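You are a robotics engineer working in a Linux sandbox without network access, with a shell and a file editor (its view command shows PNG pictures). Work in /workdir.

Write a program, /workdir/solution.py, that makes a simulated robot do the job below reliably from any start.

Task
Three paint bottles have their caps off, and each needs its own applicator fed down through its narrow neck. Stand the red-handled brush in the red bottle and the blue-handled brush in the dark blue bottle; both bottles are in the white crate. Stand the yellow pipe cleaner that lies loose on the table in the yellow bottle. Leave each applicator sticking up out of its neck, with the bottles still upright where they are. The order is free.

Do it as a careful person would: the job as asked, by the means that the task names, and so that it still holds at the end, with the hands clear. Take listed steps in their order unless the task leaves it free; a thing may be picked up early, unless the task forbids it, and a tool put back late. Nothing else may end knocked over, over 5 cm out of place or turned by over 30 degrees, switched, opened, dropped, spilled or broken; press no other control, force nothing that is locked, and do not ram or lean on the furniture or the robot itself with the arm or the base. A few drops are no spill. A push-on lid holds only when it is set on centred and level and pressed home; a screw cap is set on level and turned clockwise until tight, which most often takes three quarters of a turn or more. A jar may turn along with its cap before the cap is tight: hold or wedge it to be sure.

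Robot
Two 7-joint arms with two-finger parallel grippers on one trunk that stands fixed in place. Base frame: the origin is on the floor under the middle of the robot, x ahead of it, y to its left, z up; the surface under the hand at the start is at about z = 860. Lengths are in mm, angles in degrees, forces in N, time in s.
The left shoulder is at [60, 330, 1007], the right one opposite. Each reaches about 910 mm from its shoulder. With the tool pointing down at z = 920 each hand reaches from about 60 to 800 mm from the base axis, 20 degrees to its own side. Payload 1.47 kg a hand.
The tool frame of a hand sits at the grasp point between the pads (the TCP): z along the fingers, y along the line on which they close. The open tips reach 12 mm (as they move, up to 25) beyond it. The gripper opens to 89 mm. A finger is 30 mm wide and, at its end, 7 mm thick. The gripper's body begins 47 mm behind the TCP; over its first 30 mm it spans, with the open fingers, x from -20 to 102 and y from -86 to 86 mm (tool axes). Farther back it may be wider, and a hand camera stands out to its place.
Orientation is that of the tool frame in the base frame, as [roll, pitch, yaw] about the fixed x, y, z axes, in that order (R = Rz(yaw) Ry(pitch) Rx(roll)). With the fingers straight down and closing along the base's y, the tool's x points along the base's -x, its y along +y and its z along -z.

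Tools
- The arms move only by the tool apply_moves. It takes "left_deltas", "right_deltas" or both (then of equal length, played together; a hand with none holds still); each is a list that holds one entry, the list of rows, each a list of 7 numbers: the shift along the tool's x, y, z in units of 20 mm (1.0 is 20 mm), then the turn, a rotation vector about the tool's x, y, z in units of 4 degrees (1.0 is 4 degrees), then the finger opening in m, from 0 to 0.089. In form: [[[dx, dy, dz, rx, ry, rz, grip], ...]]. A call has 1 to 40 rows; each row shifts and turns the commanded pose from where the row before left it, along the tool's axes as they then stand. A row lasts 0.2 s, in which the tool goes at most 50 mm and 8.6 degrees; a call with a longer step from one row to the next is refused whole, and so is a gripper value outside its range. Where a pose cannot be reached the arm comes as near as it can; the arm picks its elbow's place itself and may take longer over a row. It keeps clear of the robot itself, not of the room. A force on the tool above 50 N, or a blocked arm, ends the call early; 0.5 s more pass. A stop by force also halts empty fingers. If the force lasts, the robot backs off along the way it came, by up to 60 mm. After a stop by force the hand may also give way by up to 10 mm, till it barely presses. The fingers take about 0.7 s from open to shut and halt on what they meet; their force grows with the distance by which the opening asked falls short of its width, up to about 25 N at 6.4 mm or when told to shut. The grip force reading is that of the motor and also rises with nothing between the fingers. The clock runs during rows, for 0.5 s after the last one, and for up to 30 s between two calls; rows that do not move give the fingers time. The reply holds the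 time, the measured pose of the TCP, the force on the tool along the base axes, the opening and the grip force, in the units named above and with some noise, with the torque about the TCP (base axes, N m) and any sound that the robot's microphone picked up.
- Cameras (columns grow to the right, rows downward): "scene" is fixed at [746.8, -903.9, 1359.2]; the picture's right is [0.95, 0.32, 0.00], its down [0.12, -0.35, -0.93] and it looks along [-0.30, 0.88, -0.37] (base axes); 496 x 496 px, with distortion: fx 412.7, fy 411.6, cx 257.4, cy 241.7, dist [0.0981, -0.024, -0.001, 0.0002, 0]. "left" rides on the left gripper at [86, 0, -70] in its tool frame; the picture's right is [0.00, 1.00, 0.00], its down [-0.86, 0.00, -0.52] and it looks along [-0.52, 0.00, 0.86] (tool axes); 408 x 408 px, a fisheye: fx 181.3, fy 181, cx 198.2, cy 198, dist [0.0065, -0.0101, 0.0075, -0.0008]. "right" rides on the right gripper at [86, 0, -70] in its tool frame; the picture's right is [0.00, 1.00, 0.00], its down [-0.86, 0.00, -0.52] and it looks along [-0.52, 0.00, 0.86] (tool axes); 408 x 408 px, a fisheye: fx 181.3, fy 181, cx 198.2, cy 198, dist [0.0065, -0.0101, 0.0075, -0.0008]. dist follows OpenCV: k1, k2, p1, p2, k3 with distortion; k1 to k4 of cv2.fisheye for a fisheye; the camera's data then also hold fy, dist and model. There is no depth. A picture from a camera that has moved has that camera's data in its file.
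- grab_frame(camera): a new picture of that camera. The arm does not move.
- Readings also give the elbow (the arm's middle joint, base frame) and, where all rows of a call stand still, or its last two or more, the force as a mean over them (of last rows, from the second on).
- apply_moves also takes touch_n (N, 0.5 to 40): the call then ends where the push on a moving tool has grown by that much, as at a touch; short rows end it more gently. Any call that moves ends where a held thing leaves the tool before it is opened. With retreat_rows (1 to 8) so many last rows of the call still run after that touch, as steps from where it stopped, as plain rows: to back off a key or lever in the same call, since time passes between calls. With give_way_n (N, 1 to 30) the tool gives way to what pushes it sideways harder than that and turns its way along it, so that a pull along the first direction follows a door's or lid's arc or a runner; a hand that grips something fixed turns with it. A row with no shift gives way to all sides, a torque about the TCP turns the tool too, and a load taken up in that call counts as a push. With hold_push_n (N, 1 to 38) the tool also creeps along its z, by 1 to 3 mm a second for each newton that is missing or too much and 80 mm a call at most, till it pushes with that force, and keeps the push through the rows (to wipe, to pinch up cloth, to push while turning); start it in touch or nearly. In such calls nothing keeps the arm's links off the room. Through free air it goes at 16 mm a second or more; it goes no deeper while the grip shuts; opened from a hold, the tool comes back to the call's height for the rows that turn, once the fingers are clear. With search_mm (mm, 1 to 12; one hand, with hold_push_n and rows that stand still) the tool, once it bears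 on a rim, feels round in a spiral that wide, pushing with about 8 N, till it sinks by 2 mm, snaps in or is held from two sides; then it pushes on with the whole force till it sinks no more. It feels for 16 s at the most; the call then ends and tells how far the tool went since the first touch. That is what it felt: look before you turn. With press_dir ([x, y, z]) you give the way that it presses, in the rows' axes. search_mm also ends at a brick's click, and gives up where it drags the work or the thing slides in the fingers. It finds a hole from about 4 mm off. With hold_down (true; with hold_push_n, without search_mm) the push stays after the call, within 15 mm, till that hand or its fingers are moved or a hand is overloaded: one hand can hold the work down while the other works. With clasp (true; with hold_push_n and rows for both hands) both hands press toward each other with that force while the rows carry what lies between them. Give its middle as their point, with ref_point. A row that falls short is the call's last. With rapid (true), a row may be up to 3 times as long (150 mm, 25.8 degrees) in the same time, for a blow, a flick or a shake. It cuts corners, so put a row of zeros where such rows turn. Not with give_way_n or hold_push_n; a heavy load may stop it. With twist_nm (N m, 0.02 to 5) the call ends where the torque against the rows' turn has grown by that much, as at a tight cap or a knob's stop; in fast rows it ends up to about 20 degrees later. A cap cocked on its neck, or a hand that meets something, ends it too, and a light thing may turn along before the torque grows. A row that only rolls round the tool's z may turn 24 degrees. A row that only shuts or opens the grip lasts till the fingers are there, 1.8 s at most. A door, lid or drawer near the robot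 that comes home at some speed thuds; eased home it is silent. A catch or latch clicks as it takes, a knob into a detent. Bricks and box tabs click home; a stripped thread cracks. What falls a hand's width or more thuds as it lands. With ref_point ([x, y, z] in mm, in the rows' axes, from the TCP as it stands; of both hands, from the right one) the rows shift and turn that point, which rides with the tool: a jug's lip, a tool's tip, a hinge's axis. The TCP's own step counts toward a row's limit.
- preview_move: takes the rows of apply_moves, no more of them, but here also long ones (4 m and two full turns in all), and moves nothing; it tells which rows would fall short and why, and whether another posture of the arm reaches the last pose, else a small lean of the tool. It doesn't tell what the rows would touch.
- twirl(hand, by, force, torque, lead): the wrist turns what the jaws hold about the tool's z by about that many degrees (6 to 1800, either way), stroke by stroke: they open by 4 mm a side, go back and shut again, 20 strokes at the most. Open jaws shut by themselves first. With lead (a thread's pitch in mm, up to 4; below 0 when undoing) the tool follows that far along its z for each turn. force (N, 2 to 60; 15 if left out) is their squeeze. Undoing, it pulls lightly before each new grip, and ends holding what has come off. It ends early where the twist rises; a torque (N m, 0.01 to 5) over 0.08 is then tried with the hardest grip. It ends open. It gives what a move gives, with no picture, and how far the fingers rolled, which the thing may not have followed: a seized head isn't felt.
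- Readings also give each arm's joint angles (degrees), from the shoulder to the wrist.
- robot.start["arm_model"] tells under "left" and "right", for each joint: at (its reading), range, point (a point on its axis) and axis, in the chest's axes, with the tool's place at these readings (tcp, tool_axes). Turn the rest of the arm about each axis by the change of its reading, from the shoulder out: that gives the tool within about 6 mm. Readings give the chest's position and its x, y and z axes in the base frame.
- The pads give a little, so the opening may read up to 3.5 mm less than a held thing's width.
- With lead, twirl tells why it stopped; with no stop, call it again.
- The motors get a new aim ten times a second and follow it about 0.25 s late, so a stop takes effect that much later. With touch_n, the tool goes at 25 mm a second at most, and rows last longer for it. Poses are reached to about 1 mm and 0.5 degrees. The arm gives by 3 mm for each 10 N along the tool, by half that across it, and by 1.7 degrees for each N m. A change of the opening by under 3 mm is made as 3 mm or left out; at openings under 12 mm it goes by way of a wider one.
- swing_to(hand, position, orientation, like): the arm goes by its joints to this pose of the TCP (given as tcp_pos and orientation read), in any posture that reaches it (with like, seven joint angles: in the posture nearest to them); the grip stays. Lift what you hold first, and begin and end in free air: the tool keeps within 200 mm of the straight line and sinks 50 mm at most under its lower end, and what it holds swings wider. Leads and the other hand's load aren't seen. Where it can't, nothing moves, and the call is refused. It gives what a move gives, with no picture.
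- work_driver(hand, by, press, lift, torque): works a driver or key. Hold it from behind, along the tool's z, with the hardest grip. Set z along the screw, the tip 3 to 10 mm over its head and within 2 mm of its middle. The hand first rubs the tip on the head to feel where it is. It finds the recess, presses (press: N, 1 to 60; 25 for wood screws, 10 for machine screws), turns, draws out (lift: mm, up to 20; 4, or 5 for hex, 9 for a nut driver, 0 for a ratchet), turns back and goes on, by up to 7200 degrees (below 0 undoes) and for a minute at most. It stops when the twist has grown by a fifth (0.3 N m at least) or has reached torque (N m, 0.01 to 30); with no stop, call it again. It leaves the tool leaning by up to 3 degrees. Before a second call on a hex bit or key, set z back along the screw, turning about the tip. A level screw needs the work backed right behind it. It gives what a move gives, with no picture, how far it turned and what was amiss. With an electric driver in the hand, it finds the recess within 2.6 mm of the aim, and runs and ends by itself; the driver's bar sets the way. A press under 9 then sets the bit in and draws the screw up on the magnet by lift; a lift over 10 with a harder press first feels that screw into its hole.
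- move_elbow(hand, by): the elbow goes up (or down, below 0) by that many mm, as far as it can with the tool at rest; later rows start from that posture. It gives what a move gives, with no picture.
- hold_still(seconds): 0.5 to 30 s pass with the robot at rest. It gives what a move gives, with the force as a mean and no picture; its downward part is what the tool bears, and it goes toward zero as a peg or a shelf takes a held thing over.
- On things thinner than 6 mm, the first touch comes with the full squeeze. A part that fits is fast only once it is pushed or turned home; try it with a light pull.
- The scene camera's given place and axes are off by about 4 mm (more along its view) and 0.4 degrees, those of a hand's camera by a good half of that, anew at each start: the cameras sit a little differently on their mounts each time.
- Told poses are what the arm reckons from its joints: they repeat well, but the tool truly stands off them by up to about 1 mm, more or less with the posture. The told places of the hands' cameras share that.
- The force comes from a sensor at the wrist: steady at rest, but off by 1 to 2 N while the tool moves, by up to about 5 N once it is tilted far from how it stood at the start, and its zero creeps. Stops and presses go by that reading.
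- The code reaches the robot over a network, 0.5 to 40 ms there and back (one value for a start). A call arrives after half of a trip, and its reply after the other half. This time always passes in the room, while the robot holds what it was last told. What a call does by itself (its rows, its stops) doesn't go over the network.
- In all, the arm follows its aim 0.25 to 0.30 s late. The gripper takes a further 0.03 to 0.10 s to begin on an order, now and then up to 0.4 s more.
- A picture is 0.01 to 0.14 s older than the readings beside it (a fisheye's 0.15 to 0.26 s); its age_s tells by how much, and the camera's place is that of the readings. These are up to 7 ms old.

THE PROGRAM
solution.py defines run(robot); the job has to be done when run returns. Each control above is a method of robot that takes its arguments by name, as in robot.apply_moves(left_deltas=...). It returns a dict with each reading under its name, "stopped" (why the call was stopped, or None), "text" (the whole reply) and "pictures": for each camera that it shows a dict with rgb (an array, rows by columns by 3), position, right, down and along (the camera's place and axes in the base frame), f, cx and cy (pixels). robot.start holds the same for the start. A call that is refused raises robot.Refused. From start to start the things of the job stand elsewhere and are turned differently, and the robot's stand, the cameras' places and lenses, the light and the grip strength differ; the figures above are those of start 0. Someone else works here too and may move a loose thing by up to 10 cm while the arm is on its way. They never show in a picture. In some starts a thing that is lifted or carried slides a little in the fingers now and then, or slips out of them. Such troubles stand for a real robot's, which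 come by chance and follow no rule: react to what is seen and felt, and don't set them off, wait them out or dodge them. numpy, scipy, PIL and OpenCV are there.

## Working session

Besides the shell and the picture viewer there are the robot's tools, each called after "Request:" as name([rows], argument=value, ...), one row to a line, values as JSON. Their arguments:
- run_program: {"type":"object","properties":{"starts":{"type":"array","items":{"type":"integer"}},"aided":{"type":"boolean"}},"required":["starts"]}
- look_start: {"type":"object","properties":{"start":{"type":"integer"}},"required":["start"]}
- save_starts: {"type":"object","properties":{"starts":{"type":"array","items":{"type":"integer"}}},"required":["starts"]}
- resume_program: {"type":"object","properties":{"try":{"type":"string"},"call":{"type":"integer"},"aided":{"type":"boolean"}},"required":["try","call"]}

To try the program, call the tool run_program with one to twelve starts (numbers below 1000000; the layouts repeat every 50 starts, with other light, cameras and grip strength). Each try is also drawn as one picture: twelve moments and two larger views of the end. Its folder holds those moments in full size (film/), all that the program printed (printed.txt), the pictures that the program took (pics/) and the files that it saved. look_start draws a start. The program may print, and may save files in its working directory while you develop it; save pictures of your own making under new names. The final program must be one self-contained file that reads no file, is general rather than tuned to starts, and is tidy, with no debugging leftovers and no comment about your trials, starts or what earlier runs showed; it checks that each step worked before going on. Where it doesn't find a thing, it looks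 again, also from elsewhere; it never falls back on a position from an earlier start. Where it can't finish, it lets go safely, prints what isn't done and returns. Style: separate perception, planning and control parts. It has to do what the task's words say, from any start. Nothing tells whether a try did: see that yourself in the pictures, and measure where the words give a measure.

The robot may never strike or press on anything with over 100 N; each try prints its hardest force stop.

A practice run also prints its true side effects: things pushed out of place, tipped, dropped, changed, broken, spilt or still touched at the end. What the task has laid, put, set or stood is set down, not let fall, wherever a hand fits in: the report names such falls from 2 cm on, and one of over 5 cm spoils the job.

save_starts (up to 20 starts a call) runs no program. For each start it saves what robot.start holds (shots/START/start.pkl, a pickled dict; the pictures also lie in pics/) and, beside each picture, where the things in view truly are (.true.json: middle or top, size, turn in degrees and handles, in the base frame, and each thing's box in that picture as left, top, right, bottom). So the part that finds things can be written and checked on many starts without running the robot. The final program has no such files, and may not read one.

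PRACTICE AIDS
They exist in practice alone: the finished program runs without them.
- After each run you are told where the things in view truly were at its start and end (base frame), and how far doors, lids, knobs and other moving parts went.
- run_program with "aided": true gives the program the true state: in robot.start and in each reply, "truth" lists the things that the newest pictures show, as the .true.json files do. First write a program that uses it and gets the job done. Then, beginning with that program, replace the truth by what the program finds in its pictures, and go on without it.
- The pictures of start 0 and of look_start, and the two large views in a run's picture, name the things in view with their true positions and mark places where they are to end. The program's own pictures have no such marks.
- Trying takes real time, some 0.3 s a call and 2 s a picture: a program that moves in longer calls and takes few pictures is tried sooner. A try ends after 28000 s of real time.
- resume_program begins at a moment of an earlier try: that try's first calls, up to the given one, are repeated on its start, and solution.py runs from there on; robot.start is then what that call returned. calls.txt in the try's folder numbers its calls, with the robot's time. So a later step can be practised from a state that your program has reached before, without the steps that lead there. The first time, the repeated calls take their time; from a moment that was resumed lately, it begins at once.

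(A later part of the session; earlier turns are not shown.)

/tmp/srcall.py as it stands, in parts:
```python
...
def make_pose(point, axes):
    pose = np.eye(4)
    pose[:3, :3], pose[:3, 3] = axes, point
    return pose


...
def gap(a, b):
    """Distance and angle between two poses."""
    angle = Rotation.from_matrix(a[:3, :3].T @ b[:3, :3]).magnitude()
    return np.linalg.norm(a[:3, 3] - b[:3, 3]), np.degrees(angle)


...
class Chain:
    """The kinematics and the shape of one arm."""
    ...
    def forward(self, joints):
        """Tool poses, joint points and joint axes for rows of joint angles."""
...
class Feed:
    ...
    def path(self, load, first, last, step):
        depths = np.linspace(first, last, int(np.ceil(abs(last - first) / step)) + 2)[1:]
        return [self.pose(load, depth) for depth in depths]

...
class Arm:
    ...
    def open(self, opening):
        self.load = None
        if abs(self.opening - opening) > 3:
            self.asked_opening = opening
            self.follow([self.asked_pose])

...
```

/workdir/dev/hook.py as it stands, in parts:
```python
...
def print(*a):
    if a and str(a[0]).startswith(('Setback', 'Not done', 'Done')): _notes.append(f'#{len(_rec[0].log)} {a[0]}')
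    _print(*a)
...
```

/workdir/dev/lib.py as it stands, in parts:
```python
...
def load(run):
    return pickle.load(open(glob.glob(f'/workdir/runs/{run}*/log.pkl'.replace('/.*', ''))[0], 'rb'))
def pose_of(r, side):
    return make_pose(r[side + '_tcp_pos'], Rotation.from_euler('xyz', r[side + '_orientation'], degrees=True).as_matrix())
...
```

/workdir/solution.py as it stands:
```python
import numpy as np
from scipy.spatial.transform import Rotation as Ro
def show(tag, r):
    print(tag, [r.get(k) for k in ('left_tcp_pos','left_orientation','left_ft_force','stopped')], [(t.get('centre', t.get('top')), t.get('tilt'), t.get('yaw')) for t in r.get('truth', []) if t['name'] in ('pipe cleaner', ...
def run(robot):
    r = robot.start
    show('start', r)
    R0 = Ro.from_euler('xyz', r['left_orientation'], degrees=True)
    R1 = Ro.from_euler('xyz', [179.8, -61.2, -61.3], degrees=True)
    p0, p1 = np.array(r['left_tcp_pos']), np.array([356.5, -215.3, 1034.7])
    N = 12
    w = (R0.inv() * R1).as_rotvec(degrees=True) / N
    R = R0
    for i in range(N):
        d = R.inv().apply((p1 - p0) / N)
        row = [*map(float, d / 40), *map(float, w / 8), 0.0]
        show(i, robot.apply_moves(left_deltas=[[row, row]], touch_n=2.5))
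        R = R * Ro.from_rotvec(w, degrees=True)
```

```bash
cd /workdir; cat runs/022_start45/printed.txt
```

```text
start [[355.8, -216.8, 1121.0], [179.9, -61.2, -61.5], [-1.7, -1.7, 0.3], None] [([367.0, -220.0, 1069.0], 1, -38.0), ([362.0, -225.0, 933.0], 0, 115.0)]
0 [[361.4, -213.1, 1112.9], [178.8, -61.0, -60.1], [3.9, 1.9, 0.6], None] [([371.0, -217.0, 1060.0], 1, -39.0), ([361.0, -225.0, 933.0], 1, 115.0)]
1 [[372.3, -206.5, 1105.6], [-178.6, -61.2, -60.9], [-14.4, -11.5, 2.0], 'stopped in row 2 (left hand): the arm was blocked; the commanded pose is now the measured one'] [([387.0, -210.0, 1053.0], 1, -50.0), ([368.0, -223.0, 935.0], 8, 145.0)]
2 [[364.0, -211.1, 1093.8], [-178.7, -60.7, -61.9], [-19.8, -15.3, -0.3], None] [([380.0, -215.0, 1041.0], 1, -54.0), ([362.0, -231.0, 936.0], 9, -160.0)]
3 [[375.1, -204.0, 1088.0], [-178.7, -60.7, -60.5], [-14.8, -10.0, 3.5], None] [([394.0, -208.0, 1035.0], 1, -63.0), ([379.0, -213.0, 934.0], 1, 158.0)]
4 [[367.7, -208.9, 1083.1], [179.2, -61.0, -59.1], [-10.3, -8.4, 1.2], None] [([381.0, -216.0, 1031.0], 1, -59.0), ([393.0, -218.0, 936.0], 15, -180.0)]
5 [[388.3, -196.5, 1075.5], [178.7, -61.0, -56.7], [0.4, -0.7, 0.0], None] [([402.0, -203.0, 1023.0], 1, -57.0), ([407.0, -215.0, 936.0], 8, -174.0)]
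6 [[387.5, -196.3, 1068.3], [178.8, -60.9, -57.0], [-0.2, -1.3, 0.4], None] [([401.0, -203.0, 1016.0], 1, -57.0), ([407.0, -215.0, 936.0], 9, -174.0)]
7 [[387.5, -195.8, 1061.1], [178.9, -60.9, -57.0], [0.2, -1.2, 0.8], None] [([401.0, -202.0, 1009.0], 1, -57.0), ([407.0, -214.0, 936.0], 9, -174.0)]
8 [[388.0, -195.8, 1053.7], [178.8, -60.9, -56.9], [0.2, -1.2, 0.6], None] [([402.0, -202.0, 1001.0], 1, -57.0), ([407.0, -214.0, 936.0], 9, -174.0)]
9 [[388.1, -196.0, 1046.2], [178.8, -60.9, -56.9], [0.3, -1.1, 0.6], None] [([402.0, -202.0, 994.0], 1, -57.0), ([407.0, -214.0, 936.0], 9, -174.0)]
10 [[388.6, -194.8, 1038.5], [178.9, -60.9, -56.9], [0.1, -1.0, 0.5], None] [([402.0, -201.0, 986.0], 1, -57.0), ([407.0, -214.0, 936.0], 9, -174.0)]
11 [[387.6, -195.1, 1032.6], [178.8, -61.0, -56.8], [0.3, -1.5, 0.5], None] [([401.0, -201.0, 980.0], 1, -57.0), ([407.0, -214.0, 936.0], 9, -174.0)]
```

```bash
cd /workdir; sed -n 1,260p src/c_planning.py
```

```text
# ============================================================== planning

POLE = balls([[-85.0, 0.0, z] for z in range(760, 1700, 30)], 35.0)
SKYLINE = TABLE + 170.0  # hands and loads travel above this height
PINCH_OPENING = 24.0
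CARRY_HEIGHT = TABLE + 225.0  # of the TCP above a lying applicator
STATION = np.array([430.0, 0.0])  # where an applicator changes hands
HOLD_OPENING = 36.0
HOLD_ANGLE = 60.0  # between the feeding tool and the applicator
HOLD_DEPTH = 10.0  # of the applicator beyond the feeding TCP
SPREAD = 125.0  # between the headings of the two hands as they hand over
HOVER = 50.0  # of the tip over the neck
SIDESTEP = 26.0  # of a held applicator between the two pictures that measure it


def hand_boxes(opening):
    """Boxes around a hand in its tool frame: their centres and half sizes."""
    spans = np.array([  # least x, most x, half width, least z, most z
        [-15, 15, opening / 2 + 11, -15, FINGER_REACH],  # fingers
        [-14, 14, opening / 2 + 26, -35, -15],  # knuckles
        [-14, 14, opening / 3 + 56, -85, -35],  # linkage
        [-26, 31, 52, -100, -45],  # body
        [-37, 37, 48, -155, -100],
        [-38, 38, 45, -300, -155],  # flange
        [-57, -25, 19, -119, -82],  # box on the back
        [75, 109, 17, -98, -60],  # camera
        [30, 80, 6, -130, -85]], float)  # camera stalk
    low = np.column_stack([spans[:, 0], -spans[:, 2], spans[:, 3]])
    high = np.column_stack([spans[:, 1], spans[:, 2], spans[:, 4]])
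    return (low + high) / 2, (high - low) / 2


def hand_bottom(pose, opening):
    """The height of the hand's lowest corner."""
    centres, halves = hand_boxes(opening)
    return (transform(pose, centres)[:, 2] - halves @ np.abs(pose[2, :3])).min()


def hand_clearance(pose, opening, obstacles):
    """The least distance from the hand to any of the spheres."""
    local = (obstacles[:, :3] - pose[:3, 3]) @ pose[:3, :3]
    near = np.linalg.norm(local + [0, 0, 120], axis=1) < 320
    centres, halves = hand_boxes(opening)
    outside = np.abs(local[near, None] - centres) - halves
    distance = np.linalg.norm(np.maximum(outside, 0), axis=2) + np.minimum(outside.max(axis=2), 0)
    return (distance - obstacles[near, 3:]).min(initial=100.0)


def ball_clearance(spheres, obstacles):
    squares = ((spheres[:, :3] ** 2).sum(1)[:, None] + (obstacles[:, :3] ** 2).sum(1)
               - 2 * spheres[:, :3] @ obstacles[:, :3].T)
    distance = np.sqrt(np.maximum(squares, 0)) - spheres[:, 3:] - obstacles[:, 3]
    return distance.min(initial=100.0)


class Chain:
    """The kinematics and the shape of one arm."""

    STRAIGHT_ELBOW = 23.0
    FOLDED_WRIST = 158.0  # beyond this the hand nears the forearm
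    LEVER = 200.0  # weighs turns against shifts

    def __init__(self, start, side):
        model = start["arm_model"][side]
        chest = make_pose(start["chest position"], np.transpose(start["chest axes"]))
        self.zero = np.array(model["at"])
        self.low, self.high = np.array(model["range"], float).T
        self.points = transform(chest, model["point"])
        self.axes = unit(model["axis"]) @ chest[:3, :3].T
        self.tool = chest @ pointing(model["tcp"], model["tool_axes"][2], model["tool_axes"][0])
        self.crosses = np.array([np.cross(np.eye(3), axis) for axis in self.axes])
        self.shoulder = self.points[1]
        self.column = balls(self.shoulder - np.outer(np.arange(0, 260, 30), UP), 55.0)
        self.low[3], self.high[5] = self.STRAIGHT_ELBOW + 8, self.FOLDED_WRIST

    def forward(self, joints):
        """Tool poses, joint points and joint axes for rows of joint angles."""
        angles = np.radians(np.atleast_2d(joints) - self.zero)[..., None, None]
        turns = np.eye(3) + np.sin(angles) * self.crosses + (1 - np.cos(angles)) * (self.crosses @ self.crosses)
        links = np.tile(np.eye(4), (len(angles), 7, 1, 1))
        links[..., :3, :3] = turns
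        links[..., :3, 3] = self.points - np.einsum("njab,jb->nja", turns, self.points)
        for joint in range(1, 7):
            links[:, joint] = links[:, joint - 1] @ links[:, joint]
        points = np.einsum("njab,jb->nja", links[..., :3, :3], self.points) + links[..., :3, 3]
        axes = np.einsum("njab,jb->nja", links[..., :3, :3], self.axes)
        return links[:, 6] @ self.tool, points, axes

    def solve(self, goal, joints, steps, tidy=0):
        """Damped least squares toward `goal`; the first `tidy` steps also raise the elbow."""
        joints = np.array(np.atleast_2d(joints), float)
        for step in range(steps + 1):
            tools, points, axes = self.forward(joints)
            spin = Rotation.from_matrix(goal[:3, :3] @ tools[:, :3, :3].transpose(0, 2, 1)).as_rotvec()
            error = np.hstack([goal[:3, 3] - tools[:, :3, 3], self.LEVER * spin])
            miss = np.linalg.norm(error, axis=1)
            if step == steps or (step >= tidy and miss.max() < 0.3):
                return joints, miss
            moves = np.concatenate([np.cross(axes, tools[:, None, :3, 3] - points), self.LEVER * axes], axis=2)
            inverse = moves @ np.linalg.inv(moves.transpose(0, 2, 1) @ moves + 60 * np.eye(6))
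            error *= np.minimum(1, 90 / np.maximum(miss, 1e-9))[:, None]
            change = np.zeros_like(joints)
            if step < tidy:
                change = np.radians(np.clip(joints, self.low + 30, self.high - 30) - joints) * 0.3
                change[:, 2] -= 0.3 * np.radians(joints[:, 2])
                error -= np.einsum("nja,nj->na", moves, change)
            change += np.einsum("nja,na->nj", inverse, error)
            change *= np.minimum(1, 0.5 / np.abs(change).max(axis=1, keepdims=True).clip(1e-9))
            joints = np.clip(joints + np.degrees(change), self.low, self.high)

    def slack(self, joints):
        """How far the joints are from the nearest end of their ranges."""
        return np.minimum(joints - self.low, self.high - joints).min(axis=-1)

    def awkwardness(self, joints):
        """Grows as the elbow leaves its place on top, the arm twists and joints near their limits."""
        _, points, _ = self.forward(joints)
        line = unit(points[:, 5] - self.shoulder)
        elbow = points[:, 3] - self.shoulder
        elbow = unit(elbow - line * (elbow * line).sum(1, keepdims=True))
        outward = unit(np.cross(UP, line))
        swivel = np.degrees(np.arcsin(np.abs((elbow * outward).sum(1))))
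        swivel = np.where(elbow[:, 2] < -0.2, 180 - swivel, swivel)
        twist = 0.5 * np.maximum(np.abs(joints[:, 2]) - 60, 0) + 0.2 * np.abs(joints[:, 4])
        return 0.5 * swivel + twist + 2 * np.maximum(25 - self.slack(joints), 0)

    def postures(self, goal, now):
        """Distinct joint angles that reach `goal`, each with a cost, the best first."""
        base = self.axes[0, 2] * (azimuth(goal[:3, 3] - 200 * goal[:3, 2] - self.shoulder))
        seeds = [now] + [[base, -10, 0, 110, roll, pitch, spin]
                         for (roll, pitch), spin in product(((0, 70), (-90, 60), (90, 60), (0, -30)), (-110, 0, 110))]
        joints, miss = self.solve(goal, seeds, 45, tidy=30)
        joints = joints[(miss < 1) & (self.slack(joints) > 3)]
        if not len(joints):
            return []
        costs = self.awkwardness(joints) + 0.06 * np.abs(joints - now).sum(axis=1)
        found = []
        for index in np.argsort(costs):
            if all(np.abs(joints[index] - other).max() > 15 for _, other in found):
                found.append((costs[index], joints[index]))
        return found

    def track(self, joints, poses):
        """The joint angles along a path of poses, or None where the arm cannot follow it."""
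        path = []
        for pose in poses:
            (joints,), (miss,) = self.solve(pose, joints, 8)
            if miss > 1 or self.slack(joints) < 2:
                return None
            path.append(joints)

    def swings_wide(self, first, last):
        """Whether the tool strays far from the straight line between two postures."""
        points = self.forward(np.linspace(first, last, 15))[0][:, :3, 3]
        strays = np.linalg.norm(points - np.linspace(points[0], points[-1], 15), axis=1).max()
        return strays > 150 or points[:, 2].min() < min(points[0, 2], points[-1, 2]) - 35

    def link_balls(self, joints):
        """Spheres around the arm from the upper arm to the wrist."""
        (tool,), (points,), (axes,) = self.forward(joints)
        elbow, wrist = points[3], points[5]
        knee = wrist + axes[4] * ((elbow - wrist) @ axes[4])
        head = tool[:3, 3] + tool[:3, 2] * ((wrist - tool[:3, 3]) @ tool[:3, 2])
        return np.vstack([balls(np.linspace(self.shoulder, points[2], 6), 70.0),
                          balls([elbow, knee], 66.0),
                          balls(np.linspace(knee, wrist, 9)[1:-1], 58.0),
                          balls([wrist + offset * axes[5] for offset in (-45, 0, 45)], 47.0),
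                          balls([(wrist + head) / 2], 46.0)])

    def body_balls(self, joints):
        """Spheres around the whole arm with its hand, as the other arm has to see it."""
        (tool,), _, _ = self.forward(joints)
        hand = np.array([[0, 0, 5, 28], [0, 0, -25, 34], [0, 35, -65, 36], [0, -35, -65, 36], [0, 0, -100, 58],
                         [0, 0, -150, 48], [0, 0, -200, 45], [0, 0, -255, 45], [92, 0, -80, 24]], float)
        return np.vstack([self.link_balls(joints), self.column, balls(transform(tool, hand[:, :3]), hand[:, 3])])


@dataclass(frozen=True)
class Plan:
    """Where an arm is to go.  The label tells what it is to do from there."""
    cost: float
    pose: np.ndarray
    joints: np.ndarray
    label: object


@dataclass
class Freedom:
    """What one arm may do just now."""
    chain: Chain
    joints: np.ndarray
    obstacles: np.ndarray
    opening: float
    load: Stick = None  # in the tool frame

    def beside(self, *spheres):
        return replace(self, obstacles=np.vstack([self.obstacles, *spheres]))

    def clearance(self, path, at_work=False):
        """The least room around the arm along a joint path.

        At work the hand may go down among the things, and its load is meant to meet them.
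        """
        least = 100.0
        for joints, tool in zip(np.atleast_2d(path), self.chain.forward(path)[0]):
            spheres = self.chain.link_balls(joints)
            upper_arm = np.vstack([spheres[:6], self.chain.column]) + [0, 0, 0, 30]
            if self.load and not at_work:
                spheres = np.vstack([spheres, self.load.moved(tool).balls()])
            least = min(least, ball_clearance(spheres, self.obstacles),
                        hand_clearance(tool, self.opening, np.vstack([self.obstacles, upper_arm])))
            if not at_work:
                outer = spheres[np.linalg.norm(spheres[:, :3] - self.chain.shoulder, axis=1) > 200]
                bottom = min(hand_bottom(tool, self.opening), (outer[:, 2] - outer[:, 3]).min())
                least = min(least, bottom - SKYLINE)
        return least

    def posture(self, pose, then=(), margin=15.0):
        """Cost and angles of the best clear posture for `pose` from which the work `then` is clear too."""
        if min(hand_clearance(p, self.opening, self.obstacles) for p in (pose, *then)) < margin:
            return None
        options = []
        for cost, joints in self.chain.postures(pose, self.joints)[:3]:
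            path = self.chain.track(joints, (pose, *then))
            room = -1 if path is None else min(self.clearance(path, at_work=True), self.clearance(path[0]))
            if room >= margin:
                strain = max(12 - self.chain.slack(path).min(), 0) + 0.15 * np.abs(np.diff(path, axis=0)).sum()
                options.append((cost + strain + max(30 - room, 0), joints))
        return min(options, key=lambda option: option[0], default=None)

    def plans(self, candidates, margin=15.0):
        """Yields a plan for each (penalty, pose, work after it, label) that can be done, the best first."""
        waiting = []
        for penalty, pose, then, label in sorted(candidates, key=lambda candidate: candidate[0]):
            while waiting and waiting[0].cost < penalty + 15:
                yield waiting.pop(0)
            if found := self.posture(pose, then, margin):
                waiting.append(Plan(penalty + found[0], pose, found[1], label))
                waiting.sort(key=lambda plan: plan.cost)
        yield from waiting

    def swing_is_clear(self, first, last, margin):
        return self.clearance(np.linspace(first, last, int(np.abs(last - first).max() / 4) + 2)) >= margin

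    def route(self, goal):
        """Postures to swing through, ending with `goal`, or None."""
        now = self.joints
        margin = min(20.0, self.clearance([now, goal]) - 3)
        if self.swing_is_clear(now, goal, margin):
            return [goal]
        first, middle, last = self.chain.forward([now, (now + goal) / 2, goal])[0]
        inward = unit((self.chain.shoulder - middle[:3, 3]) * [1, 1, 0])
        outward = np.array([0.0, np.sign(self.chain.shoulder[1]), 0.0])
        for lift, pull, spread in ((0, 0, 0), (60, 0, 0), (60, 100, 0), (0, 0, 120), (120, 0, 0), (60, 0, 200),
                                   (120, 150, 0), (200, 80, 0), (150, 0, 300)):
            detour = lift * UP + pull * inward + spread * outward
            (via,), _ = self.chain.solve(shifted(middle, detour), (now + goal) / 2, 12)
```

```bash
cd /workdir; cat dev/hook.py; cat dev/p.sh; cat runs/022_start45/calls.txt | tail -15; python3 - <<'EOF'
import sys; sys.path.insert(0,'/workdir/dev')
from lib import *
start,log=load('020_start45')
for n,e in enumerate(log,1):
    if n>=150 and isinstance(e[2],dict) and 'left_tcp_pos' in e[2]:
        r=e[2]; print(n,e[0],'/'.join(e[3][3:]),r['left_tcp_pos'],r['left_orientation'],r['left_joint angles'],r['left_ft_force'],r['stopped'])
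for j in start['arm_model']['left']['joints'] if 'joints' in start['arm_model']['left'] else [start['arm_model']['left']]: print(j)
EOF
```

```text
# ---- development recorder
import pickle as _pickle, time as _time, traceback as _tb
_seen = []; _notes = []; _depth = [0]; _rec = [None]
def _freeze(x):
    if isinstance(x, View): return ('@view', [n for n, e in enumerate(_rec[0].log, 1) if e[0] == 'grab_frame' and e[2]['pictures'][e[1]['camera']]['rgb'] is x.rgb][0])
    if isinstance(x, Kind): return ('@kind', x.name)
    if isinstance(x, Stick): return ('@stick', x.kind.name, x.tip, x.axis, x.bend)
    if isinstance(x, Match): return ('@match', x.score, _freeze(x.stick))
    if isinstance(x, (list, tuple)): return [_freeze(y) for y in x]
    return x
def _spy(f):
    def g(*a, **k):
        _depth[0] += 1
        try: r = f(*a, **k)
        finally: _depth[0] -= 1
        if not _depth[0]: _seen.append((f.__name__, len(_rec[0].log), _freeze(a), _freeze(r), [fr.name for fr in _tb.extract_stack()[:-1] if fr.filename.endswith('solution.py')]))
        return r
    return g
for _n in 'find_lying confirm_lying find_held right_way_round fit_hook find_necks confirm_neck is_in_place is_standing find_clutter'.split():
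    if _n in globals(): globals()[_n] = _spy(globals()[_n])
_print = print
def print(*a):
    if a and str(a[0]).startswith(('Setback', 'Not done', 'Done')): _notes.append(f'#{len(_rec[0].log)} {a[0]}')
    _print(*a)
class _Rec:
    def __init__(s, robot):
        s._r = robot; s.start = robot.start; s.Refused = robot.Refused; s.log = []; s.truth = robot.start.get('truth')
    def __getattr__(s, name):
        f = getattr(s._r, name)
        def call(**k):
            who = [fr.name for fr in _tb.extract_stack()[:-1] if fr.filename.endswith('solution.py')]
            try: r = f(**k)
            except s.Refused as e:
                s.log.append((name, k, str(e), who)); print(f'  #{len(s.log)} refused', name, e); raise
            s.log.append((name, k, r, who))
            if 'truth' in r: s.truth = r['truth']
            if name in ('apply_moves', 'swing_to'):
                for h in ('left', 'right'):
                    if k.get('hand') == h or h + '_deltas' in k:
                        extra = [l for l in r['text'].split('\n') if 'sound' in l or 'heard' in l]
                        print(f"  #{len(s.log)} {r['time']:.0f}s {name[:5]} {'/'.join(w for w in who[2:] if w not in ('follow',))} {h[0]}", r[h + '_tcp_pos'], 'q', [int(x) for x in r[h + '_joint angles']], 'F', r[h + '_ft_force'], 'w', r[h + '_opening'], (r['stopped'] or '')[:90], *extra)
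            elif name == 'grab_frame':
                print(f"  #{len(s.log)} pic {k['camera']} {'/'.join(who[2:])}")
            return r
        return call
_run = run
def run(robot):
    rec = _rec[0] = _Rec(robot); t = _time.process_time()
    try: _run(rec)
    finally:
        _pickle.dump((robot.start, rec.log), open('log.pkl', 'wb')); _pickle.dump(_seen, open('seen.pkl', 'wb'))
        _print(' ' * 2600); _print('\n'.join(_notes)); _print('cpu', round(_time.process_time() - t, 1))
#!/bin/sh
# p.sh run from to
sed 's/persist\/<lambda>\/stand\///; s/travel\/reach\/swing/~/; s/ stopped in row/ STOP/' /workdir/runs/$1/printed.txt | sed -n "$2,$3p" | cut -c1-${4:-150}
158 255.0 s apply_moves
159 259.8 s apply_moves
160 259.8 s grab_frame
161 260.9 s apply_moves
162 262.4 s apply_moves
163 263.4 s apply_moves
164 264.4 s apply_moves
165 265.5 s apply_moves
166 266.6 s apply_moves
167 267.6 s apply_moves
168 268.6 s apply_moves
169 269.6 s apply_moves
170 270.6 s apply_moves
171 271.6 s apply_moves
172 272.6 s apply_moves
150 swing_to <lambda>/stand/feed/aim/park/travel/reach/swing [419.3, -21.6, 1200.1] [179.4, -60.2, -47.1] [45.2, -29.6, -0.4, 137.1, 11.1, 12.6, -12.1] [-0.1, -0.8, 0.2] None
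151 apply_moves <lambda>/stand/feed/aim/open/follow [419.3, -21.5, 1200.1] [179.4, -60.2, -47.1] [45.2, -29.6, -0.4, 137.1, 11.1, 12.6, -12.1] [0.1, -0.6, 0.4] None
152 swing_to <lambda>/stand/feed/aim/travel/reach/swing [345.6, -196.3, 1192.0] [-179.2, -59.9, -62.4] [59.2, -10.1, 2.3, 121.8, 1.4, 8.4, -1.4] [0.1, -1.0, 0.4] None
153 swing_to <lambda>/stand/feed/aim/travel/reach/swing [346.0, -195.9, 1192.4] [-179.2, -60.0, -62.4] [59.2, -10.2, 2.2, 121.8, 1.5, 8.4, -1.6] [-0.1, -0.9, 0.3] None
155 apply_moves <lambda>/stand/feed/aim/measure_load/line/follow [358.1, -218.9, 1192.5] [-179.2, -60.0, -62.4] [58.7, -5.2, 2.7, 116.7, 0.8, 8.6, -1.1] [0.0, -0.7, 0.3] None
157 apply_moves <lambda>/stand/feed/aim/line/follow [358.0, -218.4, 1199.9] [-179.7, -61.1, -61.9] [58.9, -5.6, 2.6, 116.6, 1.5, 7.9, -1.5] [-0.2, -0.9, 0.3] None
158 apply_moves <lambda>/stand/feed/enter/line/follow [357.8, -218.2, 1170.0] [-179.7, -61.1, -62.0] [58.8, -4.5, 2.8, 120.5, 1.9, 3.0, -1.9] [-0.2, -0.8, 0.4] None
159 apply_moves <lambda>/stand/feed/enter/feel/follow [357.3, -218.1, 1119.8] [-179.7, -61.0, -62.0] [59.1, -1.7, 2.9, 125.8, 3.3, -5.2, -3.2] [-0.3, -1.1, 0.6] None
161 apply_moves <lambda>/stand/feed/lower/feel/follow [357.0, -217.1, 1033.8] [-179.7, -61.1, -61.9] [57.1, 6.5, 4.8, 132.2, 1.6, -19.7, -2.0] [0.0, -1.0, 0.5] None
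162 apply_moves <lambda>/stand/feed/open/follow [357.0, -217.1, 1033.6] [-179.7, -61.1, -61.9] [57.1, 6.5, 4.8, 132.2, 1.6, -19.7, -2.0] [-0.2, -1.0, 0.4] None
163 apply_moves <lambda>/stand/feed/line/follow [318.4, -145.5, 1077.6] [-179.7, -61.0, -62.0] [59.3, -13.3, 0.2, 145.6, -8.1, -13.5, 6.8] [-0.3, -0.9, 0.1] None
165 swing_to rest/park/travel/reach/swing [318.7, -145.8, 1077.8] [-179.7, -61.1, -61.9] [59.3, -13.3, 0.2, 145.5, -8.1, -13.4, 6.8] [-0.1, -1.0, 0.1] None
166 swing_to rest/park/travel/reach/swing/swing [523.3, 208.3, 1134.4] [-175.7, -37.7, -19.4] [14.8, -26.5, 0.4, 130.9, -2.5, 37.7, -1.3] [0.4, -0.5, 0.6] None
167 swing_to rest/park/travel/reach/swing/swing [329.6, 469.5, 1200.1] [179.9, -15.1, 20.2] [-27.6, -40.2, -0.9, 116.9, 1.7, 88.4, -8.1] [0.4, -0.4, 0.4] None
{'at': [34.38, -9.62, 3.73, 96.21, 0.62, 93.37, -141.96], 'range': [[-175.0, 175.0], [-116.0, 118.0], [-175.0, 175.0], [-3.0, 181.0], [-175.0, 175.0], [-95.0, 178.0], [-175.0, 175.0]], 'point': [[60.0, 330.0, 0.0], [60.0, 330.0, 0.0], [19.6, 357.7, 288.9], [60.3, 325.7, 297.6], [325.2, 116.8, 395.2], [325.2, 116.8, 395.2], [385.0, 69.9, 298.2]], 'axis': [[0.0, 0.0, -1.0], [0.5647, 0.8253, 0.0], [0.1379, -0.0944, -0.9859], [0.6165, 0.7873, 0.0109], [-0.7856, 0.616, -0.0591], [0.6171, 0.7869, 0.0], [-0.0002, 0.0001, 1.0]], 'slides': [False, False, False, False, False, False, False], 'tcp': [385.1, 69.9, 148.4], 'tool_axes': [[-1.0, 0.0011, -0.0002], [0.0011, 1.0, -0.0001], [0.0002, -0.0001, -1.0]]}
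```

```bash
cd /workdir; cat > dev/sing.py <<'EOF'
import sys,os; sys.path.insert(0,'/workdir/dev')
from lib import *
def sigma(ch,q):
    tools,points,axes=ch.forward(q)
    moves=np.concatenate([np.cross(axes,tools[:,None,:3,3]-points),ch.LEVER*axes],axis=2)
    return np.linalg.svd(moves,compute_uv=False)[:,-1]
if __name__=='__main__':
  rows=[]
  for d in [d for a in sys.argv[1:] for d in sorted(glob.glob(f'/workdir/runs/{a}*'))]:
    if not os.path.exists(d+'/log.pkl'): continue
    start,log=pickle.load(open(d+'/log.pkl','rb')); r=start
    ch={s:Chain(start,s) for s in ('left','right')}
    for n,e in enumerate(log,1):
        if not isinstance(e[2],dict) or 'left_tcp_pos' not in e[2]: continue
        if e[0]=='apply_moves':
            s='left' if 'left_deltas' in e[1] else 'right'
            q0,q1=np.array(r[s+'_joint angles']),np.array(e[2][s+'_joint angles'])
            rr=np.array(e[1][s+'_deltas'][0]); P=pose_of(r,s)
            for x in rr: P=P@make_pose(20*x[:3],Rotation.from_rotvec(4*x[3:6],degrees=True).as_matrix())
            err=gap(P,pose_of(e[2],s))
            if np.abs(rr[:,:6]).sum()>0.05:
                rows.append((sigma(ch[s],np.linspace(q0,q1,15)).min(),os.path.basename(d),n,s,'/'.join(w for w in e[3][4:] if w not in('follow','<lambda>','stand')),q0,q1,err,e[2]['stopped'],np.linalg.norm(np.array(e[2][s+'_ft_force'])-r[s+'_ft_force']),np.abs(q1-q0)[[0,2,4,6]].max()))
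        r=e[2]
  rows.sort(key=lambda x:x[0]); pickle.dump(rows,open('/tmp/sing.pkl','wb'))
  for x in rows[:45]: print(f"{x[0]:5.1f} {x[1]} #{x[2]} {x[3][0]} {x[4][:28]:28s} {x[5].round().astype(int)} {x[6].round().astype(int)} err {x[7][0]:.1f} {x[7][1]:.1f} dF {x[9]:.1f} {'STOP' if x[8] else ''}")
  s=np.array([x[0] for x in rows]); print(len(s),np.percentile(s,[1,2,5,10,25,50,75]))
  import collections
  g=collections.defaultdict(list)
  for x in rows: g[x[3]+' '+x[4]].append(x[0])
  for k,v in sorted(g.items()): print(k,len(v),np.percentile(v,[0,5,25,50]))
EOF
python3 dev/sing.py 016 017 018 020
```

```text
  0.9 020_start45 #161 l feed/lower/feel              [ 59  -2   3 126   3  -5  -3] [ 57   6   5 132   2 -20  -2] err 0.7 0.1 dF 0.3 
  1.1 016_start19 #165 l feed/line                    [ 56  16  -1 117  -4 -13   4] [ 54  -1   0 131  -6 -10   6] err 0.9 0.3 dF 0.4 
  1.9 016_start21 #161 l feed/lower/feel              [ 44  -5   1 129  -1  -3   1] [ 41   3   5 135   3 -17  -2] err 0.6 0.0 dF 0.4 
  2.2 016_start29 #161 l feed/lower/feel              [ 53  -1   2 125   3  -4  -3] [ 50   7   6 131   3 -19  -3] err 0.3 0.1 dF 0.3 
  2.9 017_start37 #165 l feed/line                    [ 51   9   1 127   0 -14   0] [ 53 -10  -2 139  -3  -8   2] err 0.3 0.2 dF 0.5 
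  4.1 017_start31 #192 l feed/line                    [ 58  12  -2 124  -3 -15   3] [ 57  -7   0 138   0 -10   0] err 0.8 0.1 dF 0.2 
  4.4 016_start24 #166 l feed/line                    [ 59  19  -1 112  -6 -10   6] [ 57   2   1 127  -5  -7   5] err 1.5 0.2 dF 0.2 
  4.6 016_start22 #163 l feed/line                    [ 57  13  -1 122  -4 -15   4] [ 58  -5  -3 136  -9 -11   8] err 1.3 0.3 dF 1.0 
  4.8 017_start35 #161 l feed/lower/feel              [ 54   1   3 123  -1  -4   1] [ 59   8  -3 129  -3 -17   3] err 0.4 0.2 dF 0.2 
  5.6 016_start20 #176 l feed/lower/feel              [ 52   2   4 122   1  -5  -1] [ 57  10  -2 128  -1 -19   1] err 3.1 0.4 dF 2.7 
  6.9 020_start45 #159 l feed/enter/feel              [ 59  -4   3 120   2   3  -2] [ 59  -2   3 126   3  -5  -3] err 0.6 0.1 dF 0.4 
  7.2 016_start20 #174 l feed/enter/feel              [ 52  -1   3 117   1   3  -1] [ 52   2   4 122   1  -5  -1] err 2.7 0.3 dF 2.6 
  7.3 018_start52 #192 l feed/lower/feel              [ 58  -8   2 133   1  -5   0] [ 57   1   3 139   1 -20  -1] err 1.7 0.1 dF 0.2 
  7.6 016_start29 #159 l feed/enter/feel              [ 53  -4   2 120   2   4  -2] [ 53  -1   2 125   3  -4  -3] err 1.0 0.1 dF 0.3 
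  7.9 017_start37 #163 l feed/lower/feel              [ 50   2   2 120   0  -1   0] [ 51   9   1 127   0 -14   0] err 0.8 0.0 dF 0.4 
  8.1 017_start35 #163 l feed/line                    [ 59   8  -3 129  -3 -17   3] [ 58 -11  -1 142   0 -12   0] err 0.8 0.1 dF 0.3 
  8.8 017_start35 #159 l feed/enter/feel              [ 54  -2   2 118   0   5   0] [ 54   1   3 123  -1  -4   1] err 0.7 0.0 dF 0.4 
  9.6 018_start86 #229 l feed/lower/feel              [ 55 -11   2 135   1  -3   0] [ 54  -3   4 141   1 -18  -1] err 0.7 0.0 dF 0.1 
  9.8 016_start21 #163 l feed/line                    [ 41   3   5 135   3 -17  -2] [ 44 -17   0 147  -3 -10   3] err 1.3 0.2 dF 0.4 
 10.1 016_start25 #201 l feed/lower/feel              [ 51 -12   1 135   1  -2  -1] [ 52  -4   0 142   1 -17   0] err 0.8 0.1 dF 0.3 
 10.2 016_start20 #178 l feed/line                    [ 57  10  -2 128   0 -19   0] [ 56  -9   0 141   6 -14  -6] err 0.6 0.1 dF 0.3 
 10.2 016_start29 #163 l feed/line                    [ 50   7   6 131   3 -19  -3] [ 53 -12   0 144 -11 -13   9] err 0.8 0.3 dF 0.4 
 10.4 016_start36 #233 l feed/lower/feel              [ 57 -11   0 136   2  -5  -2] [ 60  -2  -3 142   0 -20   0] err 1.1 0.1 dF 0.1 
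 10.6 017_start26 #327 l feed/lower/feel              [ 69 -10   0 136   3  -6  -2] [ 72  -2  -4 142   0 -21   0] err 1.8 0.1 dF 0.3 
 11.0 017_start31 #190 l feed/lower/feel              [ 54   5   3 118  -2  -3   2] [ 58  12  -2 124  -3 -15   3] err 0.7 0.1 dF 0.2 
 11.7 017_start32 #163 l feed/lower/feel              [ 44 -12   0 137   2  -4  -2] [ 47  -4  -4 143   0 -19  -1] err 0.2 0.0 dF 0.2 
 11.9 020_start45 #163 l feed/line                    [ 57   6   5 132   2 -20  -2] [ 59 -13   0 146  -8 -14   7] err 1.0 0.2 dF 0.3 
 12.2 016_start22 #161 l feed/lower/feel              [ 55   6   2 116  -4  -2   4] [ 57  13  -1 122  -4 -15   4] err 1.5 0.4 dF 0.6 
 12.4 017_start31 #188 l feed/enter/feel              [ 53   2   4 113   0   5   0] [ 54   5   3 118  -2  -3   2] err 1.4 0.1 dF 0.3 
 12.5 016_start21 #159 l feed/enter/feel              [ 45  -8   1 123  -1   6   1] [ 44  -5   1 129  -1  -3   1] err 1.6 0.0 dF 0.3 
 12.8 016_start25 #203 l feed/line                    [ 52  -4   0 142   1 -17   0] [ 52 -25   0 153   1  -7  -1] err 1.1 0.1 dF 0.4 
 13.3 018_start86 #231 l feed/line                    [ 54  -3   3 141  -1 -18   1] [ 57 -24  -2 152  -5  -8   4] err 0.5 0.2 dF 0.1 
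 13.6 017_start37 #161 l feed/enter/feel              [ 50  -1   2 115   0   7   0] [ 50   2   2 120   0  -1   0] err 1.0 0.0 dF 0.3 
 14.0 016_start22 #159 l feed/enter/feel              [ 54   3   2 111  -1   6   2] [ 55   6   2 116  -4  -2   4] err 0.9 0.1 dF 0.1 
 14.0 018_start52 #190 l feed/enter/feel              [ 58 -12   1 127   1   3   0] [ 58  -8   2 133   1  -5   0] err 1.1 0.0 dF 0.2 
 14.6 017_start39 #161 l feed/lower/feel              [ 48 -15   0 140   2  -5  -1] [ 50  -6  -2 146   1 -20   0] err 1.3 0.1 dF 0.2 
 14.9 018_start52 #194 l feed/line                    [ 57   1   3 139   2 -20  -1] [ 58 -19   1 151  -1 -12   2] err 0.7 0.3 dF 0.2 
 15.0 017_start30 #118 l feed/line                    [18 28  0 96 -1 -8  1] [ 17  11   1 115  -1  -9   1] err 1.0 0.5 dF 0.7 
 15.1 017_start33 #162 l feed/line                    [17 28  1 96  0 -8  0] [ 16  11   3 114   0  -9   0] err 0.9 0.1 dF 0.3 
 15.2 018_start52 #146 l feed/line                    [ 18  28   0  97  -2 -10   2] [ 19  11  -1 116  -2 -11   2] err 0.6 0.3 dF 0.5 
 15.5 016_start27 #146 l feed/line                    [18 28  1 96  0 -8 -1] [ 17  11   2 114   1  -8  -1] err 0.9 0.2 dF 0.5 
 15.6 016_start36 #235 l feed/line                    [ 60  -2  -3 142   0 -20   0] [ 58 -23   0 154   2 -11  -1] err 0.5 0.1 dF 0.2 
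 15.7 017_start32 #165 l feed/line                    [ 47  -4  -4 143   0 -19  -1] [ 44 -25   0 155   2 -10  -2] err 0.6 0.3 dF 0.7 
 16.4 017_start26 #325 l feed/enter/feel              [ 68 -14   1 130   2   3  -2] [ 69 -10   0 136   3  -6  -2] err 1.0 0.1 dF 0.3 
 16.4 017_start26 #329 l feed/line                    [ 72  -2  -4 142   0 -21   0] [ 69 -23   0 154   3 -11  -2] err 1.0 0.3 dF 0.3 
1475 [ 8.1 12.7 22.8 30.8 44.8 73.5 93.3]
left feed/aim/line 93 [26.7 28.8 44.8 55. ]
left feed/aim/measure_load/line 93 [26.7 28.6 41.2 47.1]
left feed/enter/feel 93 [ 6.9 12.5 34.1 43.1]
left feed/enter/line 93 [19.  23.8 40.7 50. ]
left feed/line 92 [ 1.1  6.6 19.  24.2]
left feed/lower/feel 95 [ 0.9  6.8 31.7 41. ]
left feed/lower/line 62 [34.7 35.5 38.3 43. ]
left get_clear/line 1 [43.6 43.6 43.6 43.6]
left hand_over/line 188 [56.6 62.2 67.9 72.6]
left lay_down/feel 4 [87.6 87.6 87.7 91.8]
left lay_down/line 2 [87.3 87.3 87.3 87.3]
right get_clear/line 2 [78.7 79.1 80.6 82.5]
right hand_over/line 94 [37.9 88.8 92.1 92.3]
right hand_over/offer/lay_down/feel 3 [86.  86.2 87.  88. ]
right hand_over/offer/lay_down/line 1 [87.6 87.6 87.6 87.6]
right hand_over/offer/measure_load/line 96 [45.4 95.  95.5 95.6]
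right pick_up/lay_down/feel 10 [76.9 78.7 87.1 91.5]
right pick_up/lay_down/line 5 [76.6 77.5 81.1 87.3]
right pick_up/pinch/feel 224 [45.6 73.7 88.3 96.3]
right pick_up/pinch/line 224 [46.3 73.5 88.2 96.7]
```

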